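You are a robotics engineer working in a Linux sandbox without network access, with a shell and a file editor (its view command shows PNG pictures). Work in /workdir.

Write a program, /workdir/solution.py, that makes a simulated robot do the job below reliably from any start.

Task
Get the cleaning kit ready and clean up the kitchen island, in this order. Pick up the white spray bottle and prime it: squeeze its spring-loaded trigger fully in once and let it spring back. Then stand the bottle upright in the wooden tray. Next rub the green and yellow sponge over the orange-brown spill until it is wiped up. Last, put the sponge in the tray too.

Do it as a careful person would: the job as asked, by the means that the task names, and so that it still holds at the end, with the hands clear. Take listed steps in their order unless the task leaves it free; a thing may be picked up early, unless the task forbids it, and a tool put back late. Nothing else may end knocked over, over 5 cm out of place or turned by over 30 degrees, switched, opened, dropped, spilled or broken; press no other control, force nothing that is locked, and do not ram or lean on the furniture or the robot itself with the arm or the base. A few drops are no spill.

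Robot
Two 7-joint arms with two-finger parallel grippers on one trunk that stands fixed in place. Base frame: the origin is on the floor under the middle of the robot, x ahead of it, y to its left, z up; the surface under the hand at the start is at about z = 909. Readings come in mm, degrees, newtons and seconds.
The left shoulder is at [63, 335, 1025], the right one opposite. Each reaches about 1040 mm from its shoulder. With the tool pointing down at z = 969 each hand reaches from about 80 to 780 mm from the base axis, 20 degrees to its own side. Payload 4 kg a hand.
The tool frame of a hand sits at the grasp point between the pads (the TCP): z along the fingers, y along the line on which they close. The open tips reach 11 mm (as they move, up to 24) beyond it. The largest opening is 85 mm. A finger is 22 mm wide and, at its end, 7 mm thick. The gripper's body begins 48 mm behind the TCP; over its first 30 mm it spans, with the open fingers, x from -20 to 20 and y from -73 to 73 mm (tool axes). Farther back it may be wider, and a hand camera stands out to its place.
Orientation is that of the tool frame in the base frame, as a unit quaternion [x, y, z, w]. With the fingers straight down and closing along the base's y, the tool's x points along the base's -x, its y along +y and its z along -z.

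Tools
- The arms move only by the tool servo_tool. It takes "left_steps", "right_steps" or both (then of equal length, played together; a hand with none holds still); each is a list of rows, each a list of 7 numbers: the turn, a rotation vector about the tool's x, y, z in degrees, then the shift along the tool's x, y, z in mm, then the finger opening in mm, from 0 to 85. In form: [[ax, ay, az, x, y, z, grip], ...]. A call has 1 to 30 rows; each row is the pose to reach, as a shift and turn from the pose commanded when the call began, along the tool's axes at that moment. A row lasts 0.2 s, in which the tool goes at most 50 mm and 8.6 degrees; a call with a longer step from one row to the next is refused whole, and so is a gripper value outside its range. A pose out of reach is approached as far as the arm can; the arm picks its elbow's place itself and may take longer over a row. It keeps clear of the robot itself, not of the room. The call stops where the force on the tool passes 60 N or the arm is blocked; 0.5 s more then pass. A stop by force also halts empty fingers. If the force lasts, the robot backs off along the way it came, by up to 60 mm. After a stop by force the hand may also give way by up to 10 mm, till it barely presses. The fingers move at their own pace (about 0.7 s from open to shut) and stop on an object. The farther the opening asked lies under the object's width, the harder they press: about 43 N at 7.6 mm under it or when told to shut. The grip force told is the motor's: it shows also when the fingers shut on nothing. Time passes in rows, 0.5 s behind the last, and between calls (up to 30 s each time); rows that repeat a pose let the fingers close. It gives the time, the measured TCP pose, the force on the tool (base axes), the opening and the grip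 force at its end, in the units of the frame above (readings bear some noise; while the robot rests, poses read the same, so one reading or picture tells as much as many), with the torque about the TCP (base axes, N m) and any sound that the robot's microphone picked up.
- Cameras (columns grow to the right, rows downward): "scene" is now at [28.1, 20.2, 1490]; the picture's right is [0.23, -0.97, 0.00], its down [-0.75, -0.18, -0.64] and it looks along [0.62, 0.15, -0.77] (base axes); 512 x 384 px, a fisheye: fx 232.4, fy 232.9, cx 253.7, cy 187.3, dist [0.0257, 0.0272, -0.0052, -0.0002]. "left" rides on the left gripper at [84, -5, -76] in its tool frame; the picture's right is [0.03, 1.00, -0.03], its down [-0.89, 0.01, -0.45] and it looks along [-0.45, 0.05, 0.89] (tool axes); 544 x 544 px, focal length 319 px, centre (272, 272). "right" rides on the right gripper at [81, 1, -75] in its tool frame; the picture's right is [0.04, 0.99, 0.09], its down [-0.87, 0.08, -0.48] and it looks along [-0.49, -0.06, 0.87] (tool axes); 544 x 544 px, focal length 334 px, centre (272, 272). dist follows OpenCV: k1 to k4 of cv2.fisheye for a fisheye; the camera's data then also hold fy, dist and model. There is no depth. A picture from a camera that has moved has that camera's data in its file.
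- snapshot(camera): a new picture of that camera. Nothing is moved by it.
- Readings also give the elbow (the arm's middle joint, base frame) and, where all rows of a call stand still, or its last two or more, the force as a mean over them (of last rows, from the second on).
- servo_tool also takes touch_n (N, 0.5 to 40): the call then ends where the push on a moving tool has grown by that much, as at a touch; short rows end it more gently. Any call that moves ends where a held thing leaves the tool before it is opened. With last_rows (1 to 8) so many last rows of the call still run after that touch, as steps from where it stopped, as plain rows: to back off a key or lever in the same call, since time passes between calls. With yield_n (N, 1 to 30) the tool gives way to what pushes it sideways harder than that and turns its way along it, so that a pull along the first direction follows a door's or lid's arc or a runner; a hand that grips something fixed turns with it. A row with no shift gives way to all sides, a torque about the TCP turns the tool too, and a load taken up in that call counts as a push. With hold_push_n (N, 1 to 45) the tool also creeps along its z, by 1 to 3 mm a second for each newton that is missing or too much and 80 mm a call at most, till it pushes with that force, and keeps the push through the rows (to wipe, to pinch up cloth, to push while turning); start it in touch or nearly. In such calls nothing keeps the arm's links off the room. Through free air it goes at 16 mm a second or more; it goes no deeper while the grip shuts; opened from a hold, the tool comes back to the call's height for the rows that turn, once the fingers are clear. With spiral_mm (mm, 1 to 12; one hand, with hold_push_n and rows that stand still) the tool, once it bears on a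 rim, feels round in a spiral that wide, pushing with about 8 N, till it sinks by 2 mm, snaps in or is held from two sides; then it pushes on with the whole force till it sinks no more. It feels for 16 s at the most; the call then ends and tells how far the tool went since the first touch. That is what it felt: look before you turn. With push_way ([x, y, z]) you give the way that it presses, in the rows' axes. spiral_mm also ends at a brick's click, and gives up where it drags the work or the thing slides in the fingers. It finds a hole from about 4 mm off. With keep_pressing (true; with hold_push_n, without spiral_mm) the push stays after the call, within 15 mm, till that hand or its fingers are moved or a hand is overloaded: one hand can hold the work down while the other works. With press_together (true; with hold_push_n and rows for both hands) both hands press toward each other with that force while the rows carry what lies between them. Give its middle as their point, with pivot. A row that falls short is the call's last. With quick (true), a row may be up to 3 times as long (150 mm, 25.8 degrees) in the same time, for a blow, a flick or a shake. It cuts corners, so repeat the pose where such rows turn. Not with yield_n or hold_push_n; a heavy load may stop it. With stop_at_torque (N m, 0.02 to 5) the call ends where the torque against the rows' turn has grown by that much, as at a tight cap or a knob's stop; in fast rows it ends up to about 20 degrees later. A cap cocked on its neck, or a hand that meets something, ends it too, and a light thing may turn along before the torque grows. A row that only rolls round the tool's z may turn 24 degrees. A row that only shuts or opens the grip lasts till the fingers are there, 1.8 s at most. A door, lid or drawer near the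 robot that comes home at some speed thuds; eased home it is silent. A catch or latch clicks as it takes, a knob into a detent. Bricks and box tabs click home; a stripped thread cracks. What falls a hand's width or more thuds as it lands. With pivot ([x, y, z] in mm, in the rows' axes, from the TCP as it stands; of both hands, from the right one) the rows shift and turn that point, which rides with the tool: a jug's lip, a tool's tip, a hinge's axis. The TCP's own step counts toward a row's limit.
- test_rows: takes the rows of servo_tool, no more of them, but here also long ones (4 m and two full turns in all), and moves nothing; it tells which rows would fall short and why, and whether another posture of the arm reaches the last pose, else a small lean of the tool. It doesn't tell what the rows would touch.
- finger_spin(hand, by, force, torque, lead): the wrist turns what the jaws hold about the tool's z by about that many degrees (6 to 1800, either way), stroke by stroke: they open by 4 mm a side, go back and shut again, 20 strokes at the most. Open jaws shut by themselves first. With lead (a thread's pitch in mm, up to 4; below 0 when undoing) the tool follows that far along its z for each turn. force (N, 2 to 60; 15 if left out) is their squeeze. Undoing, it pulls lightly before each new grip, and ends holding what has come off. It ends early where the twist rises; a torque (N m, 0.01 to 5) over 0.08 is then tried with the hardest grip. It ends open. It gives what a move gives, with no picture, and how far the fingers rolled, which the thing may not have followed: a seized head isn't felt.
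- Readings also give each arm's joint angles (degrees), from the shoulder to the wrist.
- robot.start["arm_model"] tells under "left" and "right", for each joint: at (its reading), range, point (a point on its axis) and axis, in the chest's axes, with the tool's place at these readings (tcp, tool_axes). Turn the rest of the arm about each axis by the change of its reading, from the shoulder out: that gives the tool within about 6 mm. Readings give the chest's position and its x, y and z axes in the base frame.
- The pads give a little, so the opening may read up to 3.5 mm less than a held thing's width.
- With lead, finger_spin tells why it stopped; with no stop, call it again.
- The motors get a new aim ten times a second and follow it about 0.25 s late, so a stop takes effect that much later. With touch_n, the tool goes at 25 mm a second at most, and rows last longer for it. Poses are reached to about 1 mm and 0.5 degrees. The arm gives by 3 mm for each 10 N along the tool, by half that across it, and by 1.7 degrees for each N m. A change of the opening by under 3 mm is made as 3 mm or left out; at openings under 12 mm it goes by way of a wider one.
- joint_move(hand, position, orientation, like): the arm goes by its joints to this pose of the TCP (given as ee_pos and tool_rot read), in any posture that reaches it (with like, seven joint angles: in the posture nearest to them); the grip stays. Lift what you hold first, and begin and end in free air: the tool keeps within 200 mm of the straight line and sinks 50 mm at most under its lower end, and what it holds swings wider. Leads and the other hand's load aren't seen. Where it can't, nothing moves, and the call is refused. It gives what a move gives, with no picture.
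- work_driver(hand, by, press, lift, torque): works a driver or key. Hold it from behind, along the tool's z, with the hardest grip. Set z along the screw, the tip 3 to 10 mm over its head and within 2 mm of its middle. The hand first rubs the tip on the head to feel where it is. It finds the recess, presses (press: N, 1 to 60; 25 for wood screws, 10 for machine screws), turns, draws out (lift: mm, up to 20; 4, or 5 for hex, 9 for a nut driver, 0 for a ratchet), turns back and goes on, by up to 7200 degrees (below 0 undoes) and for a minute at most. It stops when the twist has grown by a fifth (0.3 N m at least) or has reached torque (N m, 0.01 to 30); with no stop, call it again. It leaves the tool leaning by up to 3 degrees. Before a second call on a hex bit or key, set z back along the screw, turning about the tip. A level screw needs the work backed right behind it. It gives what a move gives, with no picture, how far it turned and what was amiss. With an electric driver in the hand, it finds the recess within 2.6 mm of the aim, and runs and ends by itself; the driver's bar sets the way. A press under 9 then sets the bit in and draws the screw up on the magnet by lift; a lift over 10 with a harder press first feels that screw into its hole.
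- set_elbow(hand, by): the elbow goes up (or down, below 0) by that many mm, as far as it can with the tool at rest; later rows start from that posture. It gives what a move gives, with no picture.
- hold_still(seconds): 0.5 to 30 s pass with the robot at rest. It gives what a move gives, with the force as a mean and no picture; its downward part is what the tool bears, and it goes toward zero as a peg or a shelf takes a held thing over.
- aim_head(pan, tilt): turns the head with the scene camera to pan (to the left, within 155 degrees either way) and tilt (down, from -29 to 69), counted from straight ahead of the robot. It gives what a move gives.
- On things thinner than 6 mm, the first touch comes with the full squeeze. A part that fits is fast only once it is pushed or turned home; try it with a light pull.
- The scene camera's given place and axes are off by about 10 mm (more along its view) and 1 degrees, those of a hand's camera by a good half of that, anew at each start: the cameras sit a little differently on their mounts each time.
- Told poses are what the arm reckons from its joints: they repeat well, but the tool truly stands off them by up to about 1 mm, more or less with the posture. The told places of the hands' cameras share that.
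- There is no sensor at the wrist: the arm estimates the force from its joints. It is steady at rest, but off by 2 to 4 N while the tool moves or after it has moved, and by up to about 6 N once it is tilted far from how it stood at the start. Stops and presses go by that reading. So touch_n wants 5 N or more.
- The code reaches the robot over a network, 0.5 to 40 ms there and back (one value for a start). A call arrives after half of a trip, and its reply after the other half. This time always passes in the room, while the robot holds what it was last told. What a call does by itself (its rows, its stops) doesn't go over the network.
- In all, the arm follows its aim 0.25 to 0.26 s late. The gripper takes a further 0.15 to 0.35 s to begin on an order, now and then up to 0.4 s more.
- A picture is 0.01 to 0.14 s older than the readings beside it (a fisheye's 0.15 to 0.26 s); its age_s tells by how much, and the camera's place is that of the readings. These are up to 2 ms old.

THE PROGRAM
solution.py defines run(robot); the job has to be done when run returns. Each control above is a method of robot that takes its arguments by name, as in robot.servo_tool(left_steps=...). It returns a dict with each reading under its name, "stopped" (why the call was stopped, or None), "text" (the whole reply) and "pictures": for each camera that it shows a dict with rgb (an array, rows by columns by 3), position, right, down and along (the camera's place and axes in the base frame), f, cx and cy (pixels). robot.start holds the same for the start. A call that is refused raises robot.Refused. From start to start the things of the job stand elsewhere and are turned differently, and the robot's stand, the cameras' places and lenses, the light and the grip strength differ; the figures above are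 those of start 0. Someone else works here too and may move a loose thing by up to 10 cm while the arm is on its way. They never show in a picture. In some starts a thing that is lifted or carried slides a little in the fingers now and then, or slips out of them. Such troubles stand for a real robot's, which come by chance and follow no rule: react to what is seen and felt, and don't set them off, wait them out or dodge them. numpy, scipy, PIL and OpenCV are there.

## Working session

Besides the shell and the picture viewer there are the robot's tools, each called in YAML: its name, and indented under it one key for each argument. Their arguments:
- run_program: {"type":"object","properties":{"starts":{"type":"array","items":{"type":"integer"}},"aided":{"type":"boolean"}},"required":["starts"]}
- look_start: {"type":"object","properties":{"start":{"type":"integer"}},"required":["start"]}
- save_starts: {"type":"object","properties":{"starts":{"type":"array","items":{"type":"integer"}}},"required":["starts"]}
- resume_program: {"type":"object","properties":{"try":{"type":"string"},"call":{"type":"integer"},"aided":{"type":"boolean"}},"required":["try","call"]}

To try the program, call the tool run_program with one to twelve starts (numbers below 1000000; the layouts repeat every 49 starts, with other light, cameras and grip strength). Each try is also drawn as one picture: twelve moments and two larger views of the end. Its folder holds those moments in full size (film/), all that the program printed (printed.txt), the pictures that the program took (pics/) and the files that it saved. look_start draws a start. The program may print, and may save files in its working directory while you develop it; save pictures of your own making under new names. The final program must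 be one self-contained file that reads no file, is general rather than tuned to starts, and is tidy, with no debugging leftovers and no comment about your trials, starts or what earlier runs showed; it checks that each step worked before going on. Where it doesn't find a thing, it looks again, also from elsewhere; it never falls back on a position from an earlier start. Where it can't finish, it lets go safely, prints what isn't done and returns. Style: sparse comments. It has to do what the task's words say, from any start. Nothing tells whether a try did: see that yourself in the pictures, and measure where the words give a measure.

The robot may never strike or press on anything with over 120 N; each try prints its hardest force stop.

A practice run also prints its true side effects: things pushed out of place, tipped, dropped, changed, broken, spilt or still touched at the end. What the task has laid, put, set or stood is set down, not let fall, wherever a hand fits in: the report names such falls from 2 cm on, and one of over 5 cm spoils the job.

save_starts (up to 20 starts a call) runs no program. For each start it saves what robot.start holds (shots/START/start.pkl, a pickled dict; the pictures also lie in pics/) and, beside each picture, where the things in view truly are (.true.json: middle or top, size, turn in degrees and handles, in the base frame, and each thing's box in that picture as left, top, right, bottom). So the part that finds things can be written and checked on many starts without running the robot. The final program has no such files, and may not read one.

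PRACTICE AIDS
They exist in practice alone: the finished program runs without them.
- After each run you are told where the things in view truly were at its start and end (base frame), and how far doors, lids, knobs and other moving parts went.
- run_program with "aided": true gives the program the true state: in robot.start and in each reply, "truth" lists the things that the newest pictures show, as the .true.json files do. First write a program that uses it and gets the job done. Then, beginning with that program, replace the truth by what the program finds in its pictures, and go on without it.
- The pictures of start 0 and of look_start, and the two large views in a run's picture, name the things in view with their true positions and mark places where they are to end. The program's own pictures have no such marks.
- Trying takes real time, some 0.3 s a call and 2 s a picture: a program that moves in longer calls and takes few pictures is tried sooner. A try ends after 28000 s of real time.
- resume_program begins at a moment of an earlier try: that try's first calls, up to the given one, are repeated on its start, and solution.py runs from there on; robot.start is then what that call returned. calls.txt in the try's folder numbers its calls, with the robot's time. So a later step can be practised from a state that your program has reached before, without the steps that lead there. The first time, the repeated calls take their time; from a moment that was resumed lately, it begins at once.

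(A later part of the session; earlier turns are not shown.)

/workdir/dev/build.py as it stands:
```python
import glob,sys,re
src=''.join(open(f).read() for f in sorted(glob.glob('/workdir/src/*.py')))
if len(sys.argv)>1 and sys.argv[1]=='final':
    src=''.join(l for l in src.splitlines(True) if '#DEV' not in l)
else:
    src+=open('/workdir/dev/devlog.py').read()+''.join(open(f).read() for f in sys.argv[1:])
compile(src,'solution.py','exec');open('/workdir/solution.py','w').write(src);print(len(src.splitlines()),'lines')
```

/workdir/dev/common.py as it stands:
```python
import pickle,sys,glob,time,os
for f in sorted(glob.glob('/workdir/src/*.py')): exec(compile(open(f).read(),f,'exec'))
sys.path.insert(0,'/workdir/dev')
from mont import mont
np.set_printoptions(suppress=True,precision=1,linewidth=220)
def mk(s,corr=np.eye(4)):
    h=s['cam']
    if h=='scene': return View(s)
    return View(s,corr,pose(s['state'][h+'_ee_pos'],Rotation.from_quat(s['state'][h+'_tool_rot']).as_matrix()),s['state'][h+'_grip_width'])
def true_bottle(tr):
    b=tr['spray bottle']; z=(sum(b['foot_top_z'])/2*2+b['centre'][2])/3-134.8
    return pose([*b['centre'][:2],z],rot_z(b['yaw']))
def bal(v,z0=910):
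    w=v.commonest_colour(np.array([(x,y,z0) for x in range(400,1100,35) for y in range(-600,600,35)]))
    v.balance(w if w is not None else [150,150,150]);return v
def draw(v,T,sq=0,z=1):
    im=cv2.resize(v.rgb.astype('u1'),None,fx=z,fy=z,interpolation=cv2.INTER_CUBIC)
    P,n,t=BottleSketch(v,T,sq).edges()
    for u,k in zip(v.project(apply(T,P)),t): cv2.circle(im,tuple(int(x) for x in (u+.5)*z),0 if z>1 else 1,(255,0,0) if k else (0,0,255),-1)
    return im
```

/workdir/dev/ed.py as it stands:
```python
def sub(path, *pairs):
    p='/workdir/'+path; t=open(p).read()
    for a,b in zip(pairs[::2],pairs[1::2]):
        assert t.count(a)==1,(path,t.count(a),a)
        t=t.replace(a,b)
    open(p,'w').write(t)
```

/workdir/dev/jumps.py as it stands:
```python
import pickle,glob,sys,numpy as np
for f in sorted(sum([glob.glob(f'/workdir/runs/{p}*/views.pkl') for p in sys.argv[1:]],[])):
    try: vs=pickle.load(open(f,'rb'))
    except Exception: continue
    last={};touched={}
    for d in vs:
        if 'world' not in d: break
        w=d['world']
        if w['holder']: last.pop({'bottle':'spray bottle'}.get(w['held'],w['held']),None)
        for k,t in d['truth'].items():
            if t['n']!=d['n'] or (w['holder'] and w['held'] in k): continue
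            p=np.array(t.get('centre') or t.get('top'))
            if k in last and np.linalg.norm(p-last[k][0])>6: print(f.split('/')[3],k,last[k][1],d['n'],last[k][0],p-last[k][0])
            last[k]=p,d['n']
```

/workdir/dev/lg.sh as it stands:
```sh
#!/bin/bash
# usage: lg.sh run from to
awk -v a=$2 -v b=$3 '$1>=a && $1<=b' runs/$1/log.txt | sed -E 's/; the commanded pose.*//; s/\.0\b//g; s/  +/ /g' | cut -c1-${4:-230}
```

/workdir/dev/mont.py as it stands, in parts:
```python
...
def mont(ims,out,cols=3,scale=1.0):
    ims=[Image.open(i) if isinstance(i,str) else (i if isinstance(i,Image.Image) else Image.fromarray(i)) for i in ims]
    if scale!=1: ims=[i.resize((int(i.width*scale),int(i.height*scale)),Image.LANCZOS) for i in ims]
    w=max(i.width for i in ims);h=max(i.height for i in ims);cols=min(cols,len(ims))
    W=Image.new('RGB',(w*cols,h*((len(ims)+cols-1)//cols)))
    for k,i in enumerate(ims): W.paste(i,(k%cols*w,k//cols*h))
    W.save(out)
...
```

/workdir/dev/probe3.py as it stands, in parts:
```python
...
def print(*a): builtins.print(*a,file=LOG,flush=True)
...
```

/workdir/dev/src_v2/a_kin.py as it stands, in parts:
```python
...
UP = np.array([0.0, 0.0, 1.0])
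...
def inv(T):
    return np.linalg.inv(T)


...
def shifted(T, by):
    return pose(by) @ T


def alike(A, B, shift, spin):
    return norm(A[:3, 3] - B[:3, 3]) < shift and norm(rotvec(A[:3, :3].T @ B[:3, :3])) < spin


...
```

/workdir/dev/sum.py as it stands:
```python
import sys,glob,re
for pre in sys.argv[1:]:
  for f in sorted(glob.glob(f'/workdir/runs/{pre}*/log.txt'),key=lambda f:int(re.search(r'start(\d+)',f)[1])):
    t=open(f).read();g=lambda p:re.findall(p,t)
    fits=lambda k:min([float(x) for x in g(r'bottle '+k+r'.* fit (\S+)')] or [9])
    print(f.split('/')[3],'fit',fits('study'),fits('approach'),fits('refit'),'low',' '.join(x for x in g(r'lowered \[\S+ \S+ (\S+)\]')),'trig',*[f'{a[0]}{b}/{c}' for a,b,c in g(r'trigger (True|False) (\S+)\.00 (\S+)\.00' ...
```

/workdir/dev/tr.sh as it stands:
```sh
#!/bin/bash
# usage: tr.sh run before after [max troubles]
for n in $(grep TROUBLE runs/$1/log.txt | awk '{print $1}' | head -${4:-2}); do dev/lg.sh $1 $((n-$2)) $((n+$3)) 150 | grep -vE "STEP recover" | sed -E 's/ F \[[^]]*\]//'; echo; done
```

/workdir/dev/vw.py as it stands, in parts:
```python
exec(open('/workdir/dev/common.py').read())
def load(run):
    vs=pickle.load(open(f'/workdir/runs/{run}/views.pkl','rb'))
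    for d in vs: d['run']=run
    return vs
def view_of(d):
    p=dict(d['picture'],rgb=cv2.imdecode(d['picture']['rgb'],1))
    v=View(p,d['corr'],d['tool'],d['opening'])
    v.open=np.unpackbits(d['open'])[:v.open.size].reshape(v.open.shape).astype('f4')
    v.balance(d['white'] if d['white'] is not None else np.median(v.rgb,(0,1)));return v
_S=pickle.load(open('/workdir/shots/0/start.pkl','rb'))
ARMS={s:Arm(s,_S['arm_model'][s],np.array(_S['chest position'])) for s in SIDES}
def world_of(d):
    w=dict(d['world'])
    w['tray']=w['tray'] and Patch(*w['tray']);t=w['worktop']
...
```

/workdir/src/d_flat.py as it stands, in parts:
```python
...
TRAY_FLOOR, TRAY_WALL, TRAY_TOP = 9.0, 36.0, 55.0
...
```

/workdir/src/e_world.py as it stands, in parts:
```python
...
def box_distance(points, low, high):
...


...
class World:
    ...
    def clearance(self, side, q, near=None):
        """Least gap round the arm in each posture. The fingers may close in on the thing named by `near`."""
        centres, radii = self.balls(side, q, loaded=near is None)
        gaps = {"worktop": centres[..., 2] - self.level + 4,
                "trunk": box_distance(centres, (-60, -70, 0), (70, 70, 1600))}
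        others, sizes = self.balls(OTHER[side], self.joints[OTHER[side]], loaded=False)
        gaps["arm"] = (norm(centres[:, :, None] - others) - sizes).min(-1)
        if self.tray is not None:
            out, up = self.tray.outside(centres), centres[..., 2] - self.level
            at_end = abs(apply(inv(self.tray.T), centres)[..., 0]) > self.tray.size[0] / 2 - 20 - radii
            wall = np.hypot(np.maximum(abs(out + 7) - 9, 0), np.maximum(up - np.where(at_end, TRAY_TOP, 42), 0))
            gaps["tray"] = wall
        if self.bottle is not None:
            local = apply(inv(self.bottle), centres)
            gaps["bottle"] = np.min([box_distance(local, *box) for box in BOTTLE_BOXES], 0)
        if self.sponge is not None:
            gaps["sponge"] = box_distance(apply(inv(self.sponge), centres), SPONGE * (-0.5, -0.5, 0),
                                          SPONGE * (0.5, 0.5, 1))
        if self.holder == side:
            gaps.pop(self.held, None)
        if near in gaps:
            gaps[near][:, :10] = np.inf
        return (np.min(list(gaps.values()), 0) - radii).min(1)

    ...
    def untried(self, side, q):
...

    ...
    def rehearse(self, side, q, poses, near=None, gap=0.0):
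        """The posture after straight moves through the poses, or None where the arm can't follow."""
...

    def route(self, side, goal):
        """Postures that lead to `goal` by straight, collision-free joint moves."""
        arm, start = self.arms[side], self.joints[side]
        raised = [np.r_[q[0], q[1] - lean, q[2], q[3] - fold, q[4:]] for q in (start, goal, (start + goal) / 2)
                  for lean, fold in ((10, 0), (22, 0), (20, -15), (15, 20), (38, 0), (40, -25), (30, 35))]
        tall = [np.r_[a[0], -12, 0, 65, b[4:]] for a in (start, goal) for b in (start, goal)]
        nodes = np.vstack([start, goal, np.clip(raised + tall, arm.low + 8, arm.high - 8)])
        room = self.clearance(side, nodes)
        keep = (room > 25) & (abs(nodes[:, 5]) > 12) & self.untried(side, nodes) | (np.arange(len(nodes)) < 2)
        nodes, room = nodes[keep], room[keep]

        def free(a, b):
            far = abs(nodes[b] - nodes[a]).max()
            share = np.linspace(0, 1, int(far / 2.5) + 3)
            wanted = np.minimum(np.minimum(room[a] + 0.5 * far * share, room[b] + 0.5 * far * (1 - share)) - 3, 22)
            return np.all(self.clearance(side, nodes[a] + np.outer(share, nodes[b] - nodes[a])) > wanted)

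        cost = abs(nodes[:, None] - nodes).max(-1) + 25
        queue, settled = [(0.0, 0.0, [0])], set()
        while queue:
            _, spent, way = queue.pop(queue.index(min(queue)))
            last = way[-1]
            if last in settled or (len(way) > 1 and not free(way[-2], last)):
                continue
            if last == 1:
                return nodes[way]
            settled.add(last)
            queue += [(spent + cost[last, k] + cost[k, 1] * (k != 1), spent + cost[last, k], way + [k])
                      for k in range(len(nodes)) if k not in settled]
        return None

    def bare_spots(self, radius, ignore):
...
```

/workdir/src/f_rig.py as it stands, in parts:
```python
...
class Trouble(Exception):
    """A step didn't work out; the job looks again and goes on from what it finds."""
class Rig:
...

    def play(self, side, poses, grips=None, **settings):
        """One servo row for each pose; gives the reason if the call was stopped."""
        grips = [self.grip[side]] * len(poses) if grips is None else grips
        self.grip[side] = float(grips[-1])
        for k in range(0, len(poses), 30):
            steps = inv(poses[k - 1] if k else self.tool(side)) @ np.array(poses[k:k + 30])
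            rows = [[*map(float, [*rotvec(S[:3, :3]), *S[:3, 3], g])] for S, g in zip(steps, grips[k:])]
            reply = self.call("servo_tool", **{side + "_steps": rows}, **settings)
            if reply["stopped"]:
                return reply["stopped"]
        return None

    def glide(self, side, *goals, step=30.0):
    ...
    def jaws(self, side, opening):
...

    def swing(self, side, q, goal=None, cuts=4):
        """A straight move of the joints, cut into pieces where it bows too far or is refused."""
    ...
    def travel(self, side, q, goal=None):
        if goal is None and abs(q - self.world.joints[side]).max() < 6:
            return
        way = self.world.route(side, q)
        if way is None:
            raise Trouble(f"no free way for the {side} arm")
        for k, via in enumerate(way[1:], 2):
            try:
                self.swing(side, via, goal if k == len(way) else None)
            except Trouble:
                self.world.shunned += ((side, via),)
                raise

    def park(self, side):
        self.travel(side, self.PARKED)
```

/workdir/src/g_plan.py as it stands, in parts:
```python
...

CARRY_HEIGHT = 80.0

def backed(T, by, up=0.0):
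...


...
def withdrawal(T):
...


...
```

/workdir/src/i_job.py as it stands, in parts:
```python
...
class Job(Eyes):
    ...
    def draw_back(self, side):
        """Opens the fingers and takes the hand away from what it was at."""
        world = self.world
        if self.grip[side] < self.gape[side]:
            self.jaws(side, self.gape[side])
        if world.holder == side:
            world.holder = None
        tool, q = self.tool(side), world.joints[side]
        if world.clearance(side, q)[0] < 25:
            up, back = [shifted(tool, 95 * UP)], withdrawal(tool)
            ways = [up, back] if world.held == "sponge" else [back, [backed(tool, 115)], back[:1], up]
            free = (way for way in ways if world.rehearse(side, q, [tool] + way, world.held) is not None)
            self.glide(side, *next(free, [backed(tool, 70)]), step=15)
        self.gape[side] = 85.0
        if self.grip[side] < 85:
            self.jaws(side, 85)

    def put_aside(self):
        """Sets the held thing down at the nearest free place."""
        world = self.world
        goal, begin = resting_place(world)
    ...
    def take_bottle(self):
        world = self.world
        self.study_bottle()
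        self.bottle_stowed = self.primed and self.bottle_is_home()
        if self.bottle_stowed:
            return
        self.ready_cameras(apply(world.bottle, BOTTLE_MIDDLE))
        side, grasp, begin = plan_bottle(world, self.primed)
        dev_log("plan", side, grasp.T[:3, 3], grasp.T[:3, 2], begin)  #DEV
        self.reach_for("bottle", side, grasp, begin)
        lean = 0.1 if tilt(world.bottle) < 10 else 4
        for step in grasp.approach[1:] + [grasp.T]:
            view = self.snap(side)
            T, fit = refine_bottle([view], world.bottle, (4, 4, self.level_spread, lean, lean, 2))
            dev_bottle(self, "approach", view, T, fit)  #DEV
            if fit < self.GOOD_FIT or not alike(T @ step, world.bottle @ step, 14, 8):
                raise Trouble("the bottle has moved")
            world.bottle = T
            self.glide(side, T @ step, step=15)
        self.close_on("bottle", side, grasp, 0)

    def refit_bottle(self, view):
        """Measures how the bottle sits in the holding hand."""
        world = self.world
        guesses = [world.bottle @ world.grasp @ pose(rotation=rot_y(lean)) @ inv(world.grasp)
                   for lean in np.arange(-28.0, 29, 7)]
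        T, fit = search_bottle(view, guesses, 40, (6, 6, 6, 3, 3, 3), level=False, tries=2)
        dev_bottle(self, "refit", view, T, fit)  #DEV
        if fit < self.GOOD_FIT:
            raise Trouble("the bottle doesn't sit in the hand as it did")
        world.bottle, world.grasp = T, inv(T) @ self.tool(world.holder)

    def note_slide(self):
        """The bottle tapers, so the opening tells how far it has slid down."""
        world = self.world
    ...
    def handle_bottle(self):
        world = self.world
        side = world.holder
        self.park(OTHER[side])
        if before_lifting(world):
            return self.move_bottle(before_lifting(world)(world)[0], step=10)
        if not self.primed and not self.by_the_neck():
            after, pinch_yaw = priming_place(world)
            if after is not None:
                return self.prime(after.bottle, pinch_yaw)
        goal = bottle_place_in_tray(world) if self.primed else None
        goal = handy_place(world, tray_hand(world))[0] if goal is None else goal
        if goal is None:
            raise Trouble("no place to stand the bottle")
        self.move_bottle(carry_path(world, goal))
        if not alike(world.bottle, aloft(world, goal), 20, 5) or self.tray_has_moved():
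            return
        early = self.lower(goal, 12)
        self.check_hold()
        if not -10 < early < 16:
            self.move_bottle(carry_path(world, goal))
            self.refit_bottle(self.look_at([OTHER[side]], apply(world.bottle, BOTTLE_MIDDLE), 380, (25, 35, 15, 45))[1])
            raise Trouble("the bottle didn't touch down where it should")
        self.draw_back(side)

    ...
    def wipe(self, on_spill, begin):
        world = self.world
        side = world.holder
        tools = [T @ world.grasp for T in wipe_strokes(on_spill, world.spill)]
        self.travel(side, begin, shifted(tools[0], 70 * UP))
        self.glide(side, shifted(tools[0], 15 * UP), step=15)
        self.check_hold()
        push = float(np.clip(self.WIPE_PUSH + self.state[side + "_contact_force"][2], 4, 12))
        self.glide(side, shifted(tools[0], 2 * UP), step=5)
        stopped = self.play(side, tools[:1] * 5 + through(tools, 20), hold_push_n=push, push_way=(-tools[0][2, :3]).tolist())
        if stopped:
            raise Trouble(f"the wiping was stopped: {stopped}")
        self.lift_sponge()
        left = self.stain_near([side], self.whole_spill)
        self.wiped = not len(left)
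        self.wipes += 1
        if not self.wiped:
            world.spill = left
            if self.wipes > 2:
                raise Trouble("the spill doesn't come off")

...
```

run_program:
  starts: [34,5,25]
  aided: true

```text
start 34: the program ran to its end; ended at 55 s after 24 calls; force stops 0; side effects: sponge was laid on the spill, not wiped over it; picture: runs/015_start34/film.png
truly, at the start (base frame, mm): spray bottle middle [802.0, -93.0, 1046.0], turned 5.0 degrees; spray bottle trigger middle [766.0, -96.0, 1136.0], turned to -0.0 degrees (shut 0.0, open 20.0); serving tray top [666.0, 221.0, 921.0], turned -143.0 degrees; sponge middle [431.0, -153.0, 927.0]; wooden tray middle [666.0, 221.0, 938.0], turned -143.0 degrees
truly, at the end (base frame, mm): spray bottle middle [802.0, -93.0, 1046.0], turned 5.0 degrees; spray bottle trigger middle [766.0, -96.0, 1136.0], turned to -0.0 degrees (shut 0.0, open 20.0); serving tray top [666.0, 221.0, 921.0], turned -143.0 degrees
truly, parts that move: spray bottle trigger turns from 0 (shut) to 20 (open) degrees: -0 at the start, -0 to -0 on the way, -0 at the end

start 5: the program ran to its end; ended at 53 s after 24 calls; force stops 0; side effects: sponge was laid on the spill, not wiped over it; picture: runs/015_start5/film.png
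truly, at the start (base frame, mm): spray bottle middle [454.0, -867.0, 1041.0], turned 85.0 degrees; serving tray top [923.0, -544.0, 916.0], turned -122.0 degrees; sponge middle [459.0, -492.0, 923.0]
truly, at the end (base frame, mm): serving tray top [923.0, -544.0, 916.0], turned -122.0 degrees; sponge middle [459.0, -492.0, 923.0]
truly, parts that move: spray bottle trigger turns from 0 (shut) to 20 (open) degrees: -0 at the start, -0 to -0 on the way, -0 at the end

start 25: the program ran to its end; ended at 54 s after 24 calls; force stops 0; side effects: sponge was laid on the spill, not wiped over it; picture: runs/015_start25/film.png
truly, at the start (base frame, mm): spray bottle middle [808.0, 72.0, 1036.0], turned 102.0 degrees; sponge middle [474.0, 30.0, 917.0]
truly, at the end (base frame, mm): spray bottle middle [808.0, 72.0, 1036.0], turned 102.0 degrees; spray bottle trigger middle [815.0, 37.0, 1126.0], turned to -0.0 degrees (shut 0.0, open 20.0); serving tray top [665.0, 433.0, 910.0], turned -89.0 degrees; sponge middle [474.0, 30.0, 917.0]
truly, parts that move: spray bottle trigger turns from 0 (shut) to 20 (open) degrees: -0 at the start, -0 to -0 on the way, -0 at the end
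```

```bash
cd /workdir && python3 - <<'E'
exec(open('/workdir/dev/vw.py').read())
ims=[]
for r in (34,5,25):
    ims+=[cv2.resize(view_of(d).rgb.astype('u1'),(512,440)) for d in load(f'015_start{r}')]
mont(ims,'/workdir/dev/m.png',4,.6)
E
```

```text
(no output)
```

View /workdir/dev/m.png

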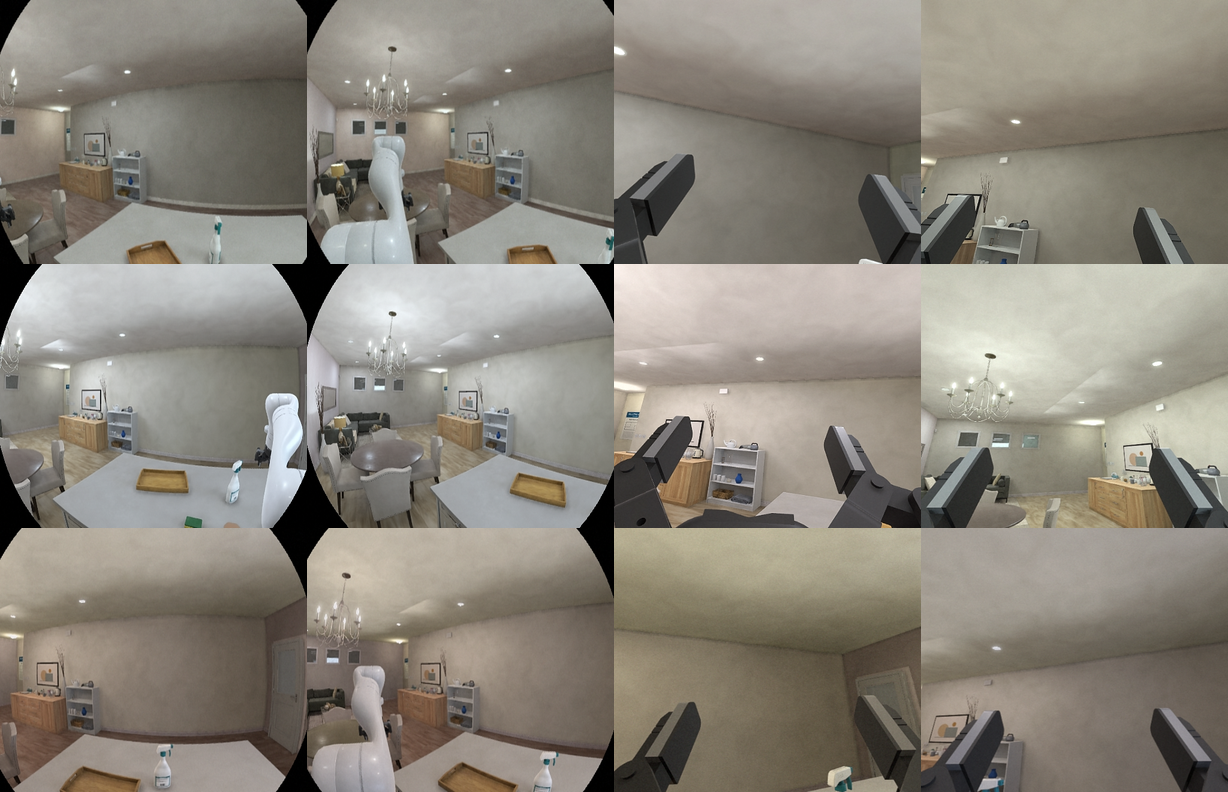

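```bash
cd /workdir && python3 - <<'E'
import sys;sys.path.insert(0,'/workdir/dev')
from ed import sub
sub('src/e_world.py',
'''    def route(self, side, goal):
        """Postures that lead to `goal` by straight, collision-free joint moves."""''',
'''    def route(self, side, goal, scattered=0):
        """Postures that lead to `goal` by straight, collision-free joint moves."""''',
"""        nodes = np.vstack([start, goal, np.clip(raised + tall, arm.low + 8, arm.high - 8)])
""","""        around = [q + change for change in np.random.default_rng(0).normal(0, 14, (scattered, 7)) for q in (start, goal)]
        nodes = np.vstack([start, goal, np.clip(raised + tall + around, arm.low + 8, arm.high - 8)])
""",
"""        queue, settled = [(0.0""","""        cost[0, 1] += 0 if self.untried(side, goal[None]) else 1000
        queue, settled = [(0.0""",
"""                      for k in range(len(nodes)) if k not in settled]
        return None
""","""                      for k in range(len(nodes)) if k not in settled]
        return None if scattered else self.route(side, goal, 25)
""",
""""trunk": box_distance(centres, (-60, -70, 0), (70, 70, 1600))}""",""""trunk": 3 * box_distance(centres, (-60, -70, 0), (70, 70, 1600)) - 2 * radii}""",
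"""            wall = np.hypot(np.maximum(abs(out + 7) - 9, 0), np.maximum(up - np.where(at_end, TRAY_TOP, 42), 0))
            gaps["tray"] = wall
""","""            over = up - np.where(at_end, TRAY_TOP, TRAY_WALL + 6)
            gaps["tray"] = np.hypot(np.maximum(abs(out + 7) - 9, 0), np.maximum(over, 0))
""")
t=open('/workdir/src/f_rig.py').read()
a,b=t.index('        way = self.world.route'),t.index('    def park')
t=t[:a]+'''        way, via = self.world.route(side, q), q
        try:
            if way is None:
                raise Trouble(f"no free way for the {side} arm")
            for k, via in enumerate(way[1:], 2):
                self.swing(side, via, goal if k == len(way) else None)
        except Trouble:
            self.world.shunned += ((side, via),)
            raise

'''+t[b:]
open('/workdir/src/f_rig.py','w').write(t)
sub('src/g_plan.py',"CARRY_HEIGHT = 80.0","CARRY_HEIGHT = 88.0")
sub('src/i_job.py',
"if not -10 < early < 16:","if not -10 < early < 20:",
"            if fit < self.GOOD_FIT or not alike(T @ step","            if fit < self.GOOD_FIT - 0.08 or not alike(T @ step",
"""        world.bottle, world.grasp = T, inv(T) @ self.tool(world.holder)
""","""        world.bottle, world.grasp = T, inv(T) @ self.tool(world.holder)
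        if world.grasp[2, 3] > 196:  # up at the collar, wide fingers would wedge between the trigger and the spur
            self.gape[world.holder] = 44.0
""",
"""        if world.holder == side:
            world.holder = None
        tool, q = self.tool(side), world.joints[side]
        if world.clearance(side, q)[0] < 25:
            up, back = [shifted(tool, 95 * UP)], withdrawal(tool)
            ways = [up, back] if world.held == "sponge" else [back, [backed(tool, 115)], back[:1], up]
            free = (way for way in ways if world.rehearse(side, q, [tool] + way, world.held) is not None)
            self.glide(side, *next(free, [backed(tool, 70)]), step=15)
""","""        if world.holder == side:
            world.holder = None
        tool, q, load = self.tool(side), world.joints[side], self.load(side)
        if world.clearance(side, q)[0] < 25:
            up, back = [shifted(tool, 95 * UP)], withdrawal(tool)
            ways = [up, back] if world.held == "sponge" else [back, [backed(tool, 115)], back[:1], up]
            free = (way for way in ways if world.rehearse(side, q, [tool] + way, world.held) is not None)
            way = next(free, [backed(tool, 70)])
            self.glide(side, *way, step=15)
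            if self.grip[side] < 60 and self.load(side) > load + 5.5:
                print("The bottle hangs on a finger; putting it back.")
                self.glide(side, *way[-2::-1], tool, step=10)
                self.jaws(side, 39)
                self.glide(side, *way, step=10)
""",
"self.WIPE_PUSH + self.state[side + \"_contact_force\"][2]","self.WIPE_PUSH - self.load(side)")
sub('src/f_rig.py',"    def play(self","""    def load(self, side):
        return -self.state[side + "_contact_force"][2]

    def play(self""")
E
python3 dev/build.py
```

```text
2043 lines
```

run_program:
  starts: [29,35,37,38,39,40,41,42,43,44,45,46]
  aided: true

```text
start 29: the program ran to its end; ended at 296 s after 140 calls; force stops 0; side effects: none; picture: runs/016_start29/film.png
truly, at the start (base frame, mm): spray bottle middle [806.0, -326.0, 1040.0], turned 98.0 degrees; serving tray top [805.0, 396.0, 913.0], turned 50.0 degrees; sponge middle [658.0, -218.0, 921.0]
truly, at the end (base frame, mm): spray bottle middle [873.0, 463.0, 1048.0], turned -177.0 degrees; serving tray top [805.0, 396.0, 913.0], turned 50.0 degrees; sponge middle [730.0, 341.0, 930.0]
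truly, parts that move: spray bottle trigger turns from 0 (shut) to 20 (open) degrees: -0 at the start, -0 to 20 on the way, -0 at the end; far island unit drawer slides from 0 (shut) to 475 (open) mm: 0 at the start, 0 to 0 on the way, 0 at the end
All done.

start 35: the program ran to its end; ended at 227 s after 106 calls; force stops 0; side effects: none; picture: runs/016_start35/film.png
truly, at the start (base frame, mm): spray bottle middle [592.0, -51.0, 1051.0], turned 29.0 degrees; spray bottle trigger middle [560.0, -69.0, 1142.0], turned to -0.0 degrees (shut 0.0, open 20.0); serving tray top [785.0, 275.0, 926.0], turned 136.0 degrees; sponge middle [430.0, -51.0, 933.0]
truly, at the end (base frame, mm): spray bottle middle [846.0, 171.0, 1061.0], turned -15.0 degrees; spray bottle trigger middle [810.0, 181.0, 1151.0], turned to -0.0 degrees (shut 0.0, open 20.0); serving tray top [785.0, 275.0, 926.0], turned 136.0 degrees; sponge middle [706.0, 307.0, 942.0]
truly, parts that move: spray bottle trigger turns from 0 (shut) to 20 (open) degrees: -0 at the start, -0 to 20 on the way, -0 at the end; far island unit drawer slides from 0 (shut) to 475 (open) mm: 0 at the start, 0 to 0 on the way, 0 at the end
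All done.

start 37: the program ran to its end; ended at 280 s after 131 calls; force stops 0; side effects: none; picture: runs/016_start37/film.png
truly, at the start (base frame, mm): spray bottle middle [743.0, -211.0, 1040.0], turned 25.0 degrees; spray bottle trigger middle [710.0, -227.0, 1130.0], turned to -0.0 degrees (shut 0.0, open 20.0); sponge middle [543.0, 3.0, 921.0]
truly, at the end (base frame, mm): spray bottle middle [792.0, 469.0, 1048.0], turned 135.0 degrees; spray bottle trigger middle [818.0, 444.0, 1139.0], turned to -0.0 degrees (shut 0.0, open 20.0); serving tray top [795.0, 378.0, 913.0], turned 80.0 degrees; sponge middle [788.0, 252.0, 930.0]
truly, parts that move: spray bottle trigger turns from 0 (shut) to 20 (open) degrees: -0 at the start, -0 to 20 on the way, -0 at the end; middle island unit drawer slides from 0 (shut) to 475 (open) mm: 0 at the start, 0 to 0 on the way, 0 at the end; near island unit drawer slides from 0 (shut) to 475 (open) mm: 0 at the start, 0 to 0 on the way, 0 at the end; far island unit drawer slides from 0 (shut) to 475 (open) mm: 0 at the start, 0 to 0 on the way, 0 at the end
All done.

start 38: the program ran to its end; ended at 243 s after 110 calls; force stops 0; side effects: none; picture: runs/016_start38/film.png
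truly, at the start (base frame, mm): spray bottle middle [585.0, -192.0, 1049.0], turned -12.0 degrees; spray bottle trigger middle [549.0, -184.0, 1139.0], turned to -0.0 degrees (shut 0.0, open 20.0); serving tray top [724.0, 353.0, 923.0], turned -123.0 degrees; sponge middle [554.0, -28.0, 930.0]
truly, at the end (base frame, mm): spray bottle middle [787.0, 453.0, 1058.0], turned -30.0 degrees; spray bottle trigger middle [755.0, 472.0, 1148.0], turned to -0.0 degrees (shut 0.0, open 20.0); serving tray top [724.0, 353.0, 923.0], turned -123.0 degrees; sponge middle [723.0, 314.0, 939.0]
truly, parts that move: spray bottle trigger turns from 0 (shut) to 20 (open) degrees: -0 at the start, -0 to 20 on the way, -0 at the end; middle island unit drawer slides from 0 (shut) to 475 (open) mm: 0 at the start, 0 to 0 on the way, 0 at the end; near island unit drawer slides from 0 (shut) to 475 (open) mm: 0 at the start, 0 to 0 on the way, 0 at the end; far island unit drawer slides from 0 (shut) to 475 (open) mm: 0 at the start, 0 to 0 on the way, 0 at the end
All done.

start 39: the program ran to its end; ended at 277 s after 134 calls; force stops 0; side effects: none; picture: runs/016_start39/film.png
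truly, at the start (base frame, mm): spray bottle middle [608.0, 163.0, 1046.0], turned 175.0 degrees; serving tray top [512.0, 571.0, 920.0], turned 92.0 degrees; sponge middle [475.0, -36.0, 927.0]; wooden tray middle [512.0, 571.0, 935.0], turned 92.0 degrees
truly, at the end (base frame, mm): spray bottle middle [541.0, 666.0, 1054.0], turned 163.0 degrees; serving tray top [512.0, 571.0, 920.0], turned 92.0 degrees; sponge middle [555.0, 490.0, 936.0]
truly, parts that move: far island unit drawer slides from 0 (shut) to 475 (open) mm: 0 at the start, 0 to 0 on the way, 0 at the end; middle island unit drawer slides from 0 (shut) to 475 (open) mm: 0 at the start, 0 to 0 on the way, 0 at the end; spray bottle trigger turns from 0 (shut) to 20 (open) degrees: -0 at the start, -0 to 20 on the way, -0 at the end; near island unit drawer slides from 0 (shut) to 475 (open) mm: 0 at the start, 0 to 0 on the way, 0 at the end
All done.

start 40: the program ran to its end; ended at 230 s after 107 calls; force stops 0; side effects: none; picture: runs/016_start40/film.png
truly, at the start (base frame, mm): spray bottle middle [791.0, -196.0, 1040.0], turned -138.0 degrees; spray bottle trigger middle [818.0, -171.0, 1130.0], turned to -0.0 degrees (shut 0.0, open 20.0); serving tray top [492.0, 513.0, 913.0], turned 75.0 degrees; sponge middle [294.0, -121.0, 921.0]; middle island unit drawer middle [477.0, -88.0, 782.0], slid to 0.0 (shut 0.0, open 475.0)
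truly, at the end (base frame, mm): spray bottle middle [509.0, 436.0, 1048.0], turned -121.0 degrees; serving tray top [492.0, 513.0, 913.0], turned 75.0 degrees; sponge middle [519.0, 620.0, 929.0]
truly, parts that move: spray bottle trigger turns from 0 (shut) to 20 (open) degrees: -0 at the start, -0 to 20 on the way, -0 at the end; middle island unit drawer slides from 0 (shut) to 475 (open) mm: 0 at the start, 0 to 0 on the way, 0 at the end; near island unit drawer slides from 0 (shut) to 475 (open) mm: 0 at the start, 0 to 0 on the way, 0 at the end; far island unit drawer slides from 0 (shut) to 475 (open) mm: 0 at the start, 0 to 0 on the way, 0 at the end
All done.

start 41: the program ran to its end; ended at 276 s after 131 calls; force stops 0; side effects: none; picture: runs/016_start41/film.png
truly, at the start (base frame, mm): spray bottle middle [907.0, -82.0, 1050.0], turned 91.0 degrees; serving tray top [667.0, 414.0, 924.0], turned 173.0 degrees; sponge middle [508.0, -200.0, 931.0]; wooden tray middle [667.0, 414.0, 940.0], turned 173.0 degrees
truly, at the end (base frame, mm): spray bottle middle [783.0, 382.0, 1059.0], turned 122.0 degrees; serving tray top [667.0, 414.0, 924.0], turned 173.0 degrees; sponge middle [609.0, 457.0, 940.0]
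truly, parts that move: spray bottle trigger turns from 0 (shut) to 20 (open) degrees: -0 at the start, -0 to 20 on the way, -0 at the end; middle island unit drawer slides from 0 (shut) to 475 (open) mm: 0 at the start, 0 to 0 on the way, 0 at the end; near island unit drawer slides from 0 (shut) to 475 (open) mm: 0 at the start, 0 to 0 on the way, 0 at the end; far island unit drawer slides from 0 (shut) to 475 (open) mm: 0 at the start, 0 to 0 on the way, 0 at the end
All done.

start 42: the program ran to its end; ended at 250 s after 123 calls; force stops 0; side effects: none; picture: runs/016_start42/film.png
truly, at the start (base frame, mm): spray bottle middle [725.0, 159.0, 1044.0], turned -127.0 degrees; sponge middle [705.0, -16.0, 925.0]
truly, at the end (base frame, mm): spray bottle middle [878.0, 655.0, 1053.0], turned -162.0 degrees; serving tray top [851.0, 575.0, 918.0], turned 55.0 degrees; sponge middle [818.0, 492.0, 934.0]
truly, parts that move: spray bottle trigger turns from 0 (shut) to 20 (open) degrees: -0 at the start, -0 to 20 on the way, -0 at the end; far island unit drawer slides from 0 (shut) to 475 (open) mm: 0 at the start, 0 to 0 on the way, 0 at the end; middle island unit drawer slides from 0 (shut) to 475 (open) mm: 0 at the start, 0 to 0 on the way, 0 at the end; near island unit drawer slides from 0 (shut) to 475 (open) mm: 0 at the start, 0 to 0 on the way, 0 at the end
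Setback: the left hand fell short: stopped in row 5 (left hand): the held thing left the tool; the commanded pose is now the measured one
All done.

start 43: the program ran to its end; ended at 282 s after 134 calls; force stops 0; side effects: none; picture: runs/016_start43/film.png
truly, at the start (base frame, mm): spray bottle middle [895.0, -25.0, 1051.0], turned -89.0 degrees; serving tray top [679.0, 505.0, 925.0], turned 8.0 degrees; sponge middle [590.0, -19.0, 932.0]
truly, at the end (base frame, mm): spray bottle middle [773.0, 558.0, 1060.0], turned -162.0 degrees; spray bottle trigger middle [808.0, 570.0, 1150.0], turned to -0.0 degrees (shut 0.0, open 20.0); serving tray top [679.0, 505.0, 925.0], turned 8.0 degrees; sponge middle [621.0, 479.0, 941.0]
truly, parts that move: spray bottle trigger turns from 0 (shut) to 20 (open) degrees: -0 at the start, -0 to 20 on the way, -0 at the end; middle island unit drawer slides from 0 (shut) to 475 (open) mm: 0 at the start, 0 to 0 on the way, 0 at the end; near island unit drawer slides from 0 (shut) to 475 (open) mm: 0 at the start, 0 to 0 on the way, 0 at the end; far island unit drawer slides from 0 (shut) to 475 (open) mm: 0 at the start, 0 to 0 on the way, 0 at the end
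All done.

start 44: the program ran to its end; ended at 221 s after 106 calls; force stops 0; side effects: none; picture: runs/016_start44/film.png
truly, at the start (base frame, mm): spray bottle middle [836.0, -61.0, 1040.0], turned -42.0 degrees; spray bottle trigger middle [809.0, -37.0, 1130.0], turned to -0.0 degrees (shut 0.0, open 20.0); sponge middle [581.0, -62.0, 921.0]
truly, at the end (base frame, mm): spray bottle middle [833.0, 489.0, 1049.0], turned -2.0 degrees; spray bottle trigger middle [796.0, 490.0, 1139.0], turned to -0.0 degrees (shut 0.0, open 20.0); serving tray top [769.0, 436.0, 914.0], turned -119.0 degrees; sponge middle [756.0, 343.0, 930.0]
truly, parts that move: spray bottle trigger turns from 0 (shut) to 20 (open) degrees: -0 at the start, -0 to 20 on the way, -0 at the end; middle island unit drawer slides from 0 (shut) to 475 (open) mm: 0 at the start, 0 to 0 on the way, 0 at the end; near island unit drawer slides from 0 (shut) to 475 (open) mm: 0 at the start, 0 to 0 on the way, 0 at the end; far island unit drawer slides from 0 (shut) to 475 (open) mm: 0 at the start, 0 to 0 on the way, 0 at the end
All done.

start 45: the program ran to its end; ended at 229 s after 105 calls; force stops 0; side effects: none; picture: runs/016_start45/film.png
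truly, at the start (base frame, mm): spray bottle middle [750.0, -279.0, 1041.0], turned 0.0 degrees; spray bottle trigger middle [713.0, -279.0, 1131.0], turned to -0.0 degrees (shut 0.0, open 20.0); serving tray top [697.0, 318.0, 915.0], turned 116.0 degrees; sponge middle [504.0, -217.0, 922.0]
truly, at the end (base frame, mm): spray bottle middle [650.0, 329.0, 1050.0], turned 47.0 degrees; spray bottle trigger middle [625.0, 302.0, 1140.0], turned to -0.0 degrees (shut 0.0, open 20.0); sponge middle [753.0, 244.0, 931.0]
truly, parts that move: spray bottle trigger turns from 0 (shut) to 20 (open) degrees: -0 at the start, -0 to 20 on the way, -0 at the end; middle island unit drawer slides from 0 (shut) to 475 (open) mm: 0 at the start, 0 to 0 on the way, 0 at the end; near island unit drawer slides from 0 (shut) to 475 (open) mm: 0 at the start, 0 to 0 on the way, 0 at the end; far island unit drawer slides from 0 (shut) to 475 (open) mm: 0 at the start, 0 to 0 on the way, 0 at the end
All done.

start 46: the program ran to its end; ended at 270 s after 128 calls; force stops 0; side effects: none; picture: runs/016_start46/film.png
truly, at the start (base frame, mm): spray bottle middle [822.0, -258.0, 1055.0], turned -50.0 degrees; spray bottle trigger middle [799.0, -230.0, 1145.0], turned to -0.0 degrees (shut 0.0, open 20.0); serving tray top [612.0, 397.0, 929.0], turned 88.0 degrees; sponge middle [417.0, -44.0, 936.0]
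truly, at the end (base frame, mm): spray bottle middle [640.0, 489.0, 1064.0], turned 119.0 degrees; spray bottle trigger middle [658.0, 456.0, 1154.0], turned to -0.0 degrees (shut 0.0, open 20.0); serving tray top [612.0, 397.0, 929.0], turned 88.0 degrees; sponge middle [596.0, 310.0, 945.0]
truly, parts that move: spray bottle trigger turns from 0 (shut) to 20 (open) degrees: -0 at the start, -0 to 20 on the way, -0 at the end; middle island unit drawer slides from 0 (shut) to 475 (open) mm: 0 at the start, 0 to 0 on the way, 0 at the end; near island unit drawer slides from 0 (shut) to 475 (open) mm: 0 at the start, 0 to 0 on the way, 0 at the end; far island unit drawer slides from 0 (shut) to 475 (open) mm: 0 at the start, 0 to 0 on the way, 0 at the end
All done.
```

```bash
cd /workdir && python3 dev/sum.py 016 | cut -c10-; python3 dev/jumps.py 016 | grep -v trigger; dev/tr.sh 016_start42 2 8 | cut -c1-130; python3 dev/build.py final; grep -c dev_ solution.py
```

```text
29 fit 0.76 0.68 0.82 low -0.1 2.1 0.1 1.5 trig T21/0 stain 2887:1.00 0:1.00 cal 0.92 0.98 T 0 PRED 0 
35 fit 0.78 0.63 0.79 low 1.0 1.4 trig T21/0 stain 3092:1.00 0:1.00 cal 0.91 0.94 T 0 PRED 0 
37 fit 0.85 0.7 0.8 low 1.4 6.6 -1.1 trig T20/1 stain 3075:1.00 0:1.00 cal 0.99 1.00 T 0 PRED 0 
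38 fit 0.78 0.62 0.84 low 0.3 -1.3 trig T21/1 stain 3191:1.00 0:1.00 cal 0.87 0.93 T 0 PRED 0 
39 fit 0.65 0.68 0.83 low 0.9 5.5 -1.9 trig T20/0 stain 3196:1.00 0:1.00 cal 0.91 0.94 T 0 PRED 0 
40 fit 0.7 0.64 0.67 low 0.1 -0.2 trig T20/0 stain 2854:1.00 0:1.00 cal 0.96 0.88 T 0 PRED 0 
41 fit 0.83 0.73 0.85 low 1.2 0.1 -0.8 trig T20/0 stain 2993:1.00 0:1.00 cal 0.98 0.90 T 0 PRED 0 
42 fit 0.75 0.73 0.84 low 5.9 0.1 -0.2 trig T21/0 stain 3043:1.00 0:1.00 cal 0.91 0.91 T 1 PRED 0 SLID
43 fit 0.79 0.69 0.86 low 1.1 3.9 2.1 trig T20/0 stain 2934:1.00 0:1.00 cal 0.99 0.99 T 0 PRED 0 
44 fit 0.83 0.64 0.81 low -1.6 -1.1 trig T21/1 stain 3084:1.00 0:1.00 cal 0.76 0.95 T 0 PRED 0 
45 fit 0.81 0.68 0.87 low -0.4 -1.4 trig T20/0 stain 3159:1.00 0:1.00 cal 0.85 0.97 T 0 PRED 0 
46 fit 0.79 0.65 0.84 low -0.1 0.3 -0.8 trig T20/0 stain 2983:1.00 0:1.00 cal 0.88 0.91 T 0 PRED 0 
 39 80 . servo l [717.8 148.8 990.1] q [49, 61, 19, 62, -118, -76, 61] w 85.10 0.20 
 40 82 . servo l [717.6 148.8 990.3] q [49, 61, 19, 61, -118, -76, 61] w 56.40 33.70 
 40 82 STEP handle_bottle
 41 85 . servo l [718 148.7 1078.8] q [49, 54, 19, 58, -118, -79, 70] w 40.10 34.10 !! stopped in row 5 (left hand): the held thin
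 41 85 TROUBLE the left hand fell short: stopped in row 5 (left hand): the held thing left the tool
 42 85 load true-assumed [1.3 -0.5 -88.4] yaw -12.27 tilt 2 SLID
 42 85 truth [('spray bottle', [727, 158, 1045], -140, 2), ('sponge', [705, -16, 925], None, None)]
 43 86 . servo l [718 148.6 1078.8] q [49, 54, 19, 58, -118, -79, 70] w 40.10 33.70 
 44 88 . servo l [718 148.7 1078.7] q [49, 54, 19, 58, -117, -79, 70] w 40.10 33.50 {'touch_n': 12} !! stopped in row 8 (left hand
 44 88 lowered [-0.5 0.5 5.9]
 45 89 . servo l [718.4 148.5 1078.6] q [49, 54, 19, 58, -118, -79, 70] w 85.10 0.10 
 46 92 . servo l [650 60.2 1166.9] q [56, 53, 17, 43, -118, -95, 82] w 85.10 0.20 
 46 92 STEP take_bottle
 47 95 . joint l [516.3 54.6 1137.9] q [64, 22, 0, 101, -103, -75, 57] w 85.10 0.10 
 48 95 bottle study [730.5 154.6 908.8] -140.34 0.01 fit 0.80 err [1.4 2.2 -0.4 -0.3 0 0]
 48 95 plan left [10 -0 80] [-1 0 -0.2] [50.3 43.6 -3.3 75.8 -101.3 -86.3 60.7]
 49 98 . joint l [636.7 77.3 1101] q [50, 43, -3, 76, -101, -86, 60] w 85.10 0.10 

1957 lines
0
```

run_program:
  starts: [2,7,47,48]

```text
start 2: the program ran to its end; ended at 217 s after 103 calls; force stops 0; side effects: none; picture: runs/017_start2/film.png
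truly, at the start (base frame, mm): spray bottle middle [648.0, -101.0, 1036.0], turned -28.0 degrees; spray bottle trigger middle [615.0, -83.0, 1126.0], turned to -0.0 degrees (shut 0.0, open 20.0); sponge middle [430.0, -49.0, 917.0]
truly, at the end (base frame, mm): spray bottle middle [904.0, 529.0, 1045.0], turned 15.0 degrees; spray bottle trigger middle [868.0, 519.0, 1135.0], turned to -0.0 degrees (shut 0.0, open 20.0); serving tray top [837.0, 491.0, 910.0], turned 0.0 degrees; sponge middle [749.0, 452.0, 926.0]
truly, parts that move: spray bottle trigger turns from 0 (shut) to 20 (open) degrees: -0 at the start, -0 to 20 on the way, -0 at the end; middle island unit drawer slides from 0 (shut) to 475 (open) mm: 0 at the start, 0 to 0 on the way, 0 at the end; near island unit drawer slides from 0 (shut) to 475 (open) mm: 0 at the start, 0 to 0 on the way, 0 at the end; far island unit drawer slides from 0 (shut) to 475 (open) mm: 0 at the start, 0 to 0 on the way, 0 at the end
All done.

start 7: the program ran to its end; ended at 241 s after 112 calls; force stops 0; side effects: none; picture: runs/017_start7/film.png
truly, at the start (base frame, mm): spray bottle middle [819.0, -33.0, 1049.0], turned 168.0 degrees; sponge middle [598.0, -48.0, 930.0]
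truly, at the end (base frame, mm): spray bottle middle [846.0, 451.0, 1058.0], turned 153.0 degrees; spray bottle trigger middle [878.0, 434.0, 1149.0], turned to -0.0 degrees (shut 0.0, open 20.0); serving tray top [751.0, 489.0, 923.0], turned -46.0 degrees; sponge middle [705.0, 565.0, 940.0]
truly, parts that move: middle island unit drawer slides from 0 (shut) to 475 (open) mm: 0 at the start, 0 to 0 on the way, 0 at the end; spray bottle trigger turns from 0 (shut) to 20 (open) degrees: -0 at the start, -0 to 20 on the way, -0 at the end; near island unit drawer slides from 0 (shut) to 475 (open) mm: 0 at the start, 0 to 0 on the way, 0 at the end; far island unit drawer slides from 0 (shut) to 475 (open) mm: 0 at the start, 0 to 0 on the way, 0 at the end
All done.

start 47: the program ran to its end; ended at 296 s after 146 calls; force stops 0; side effects: none; picture: runs/017_start47/film.png
truly, at the start (base frame, mm): spray bottle middle [723.0, -94.0, 1043.0], turned 36.0 degrees; spray bottle trigger middle [693.0, -116.0, 1134.0], turned to -0.0 degrees (shut 0.0, open 20.0); serving tray top [809.0, 429.0, 918.0], turned 65.0 degrees; sponge middle [535.0, -102.0, 925.0]
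truly, at the end (base frame, mm): spray bottle middle [867.0, 514.0, 1053.0], turned -176.0 degrees; serving tray top [809.0, 429.0, 918.0], turned 65.0 degrees; sponge middle [809.0, 334.0, 934.0]
truly, parts that move: spray bottle trigger turns from 0 (shut) to 20 (open) degrees: -0 at the start, -0 to 20 on the way, -0 at the end; middle island unit drawer slides from 0 (shut) to 475 (open) mm: 0 at the start, 0 to 0 on the way, 0 at the end; near island unit drawer slides from 0 (shut) to 475 (open) mm: 0 at the start, 0 to 0 on the way, 0 at the end; far island unit drawer slides from 0 (shut) to 475 (open) mm: 0 at the start, 0 to 0 on the way, 0 at the end
Setback: joint_move was refused: it found no way there; nothing moved
All done.

start 48: the program ran to its end; ended at 268 s after 126 calls; force stops 0; side effects: none; picture: runs/017_start48/film.png
truly, at the start (base frame, mm): spray bottle middle [730.0, -88.0, 1044.0], turned -24.0 degrees; spray bottle trigger middle [697.0, -73.0, 1134.0], turned to -0.0 degrees (shut 0.0, open 20.0); serving tray top [651.0, 521.0, 918.0], turned 110.0 degrees; sponge middle [605.0, -147.0, 925.0]
truly, at the end (base frame, mm): spray bottle middle [604.0, 602.0, 1053.0], turned -33.0 degrees; serving tray top [651.0, 521.0, 918.0], turned 110.0 degrees; sponge middle [678.0, 395.0, 935.0]
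truly, parts that move: spray bottle trigger turns from 0 (shut) to 20 (open) degrees: -0 at the start, -0 to 20 on the way, -0 at the end; middle island unit drawer slides from 0 (shut) to 475 (open) mm: 0 at the start, 0 to 0 on the way, 0 at the end; near island unit drawer slides from 0 (shut) to 475 (open) mm: 0 at the start, 0 to 0 on the way, 0 at the end; far island unit drawer slides from 0 (shut) to 475 (open) mm: 0 at the start, 0 to 0 on the way, 0 at the end
All done.
```

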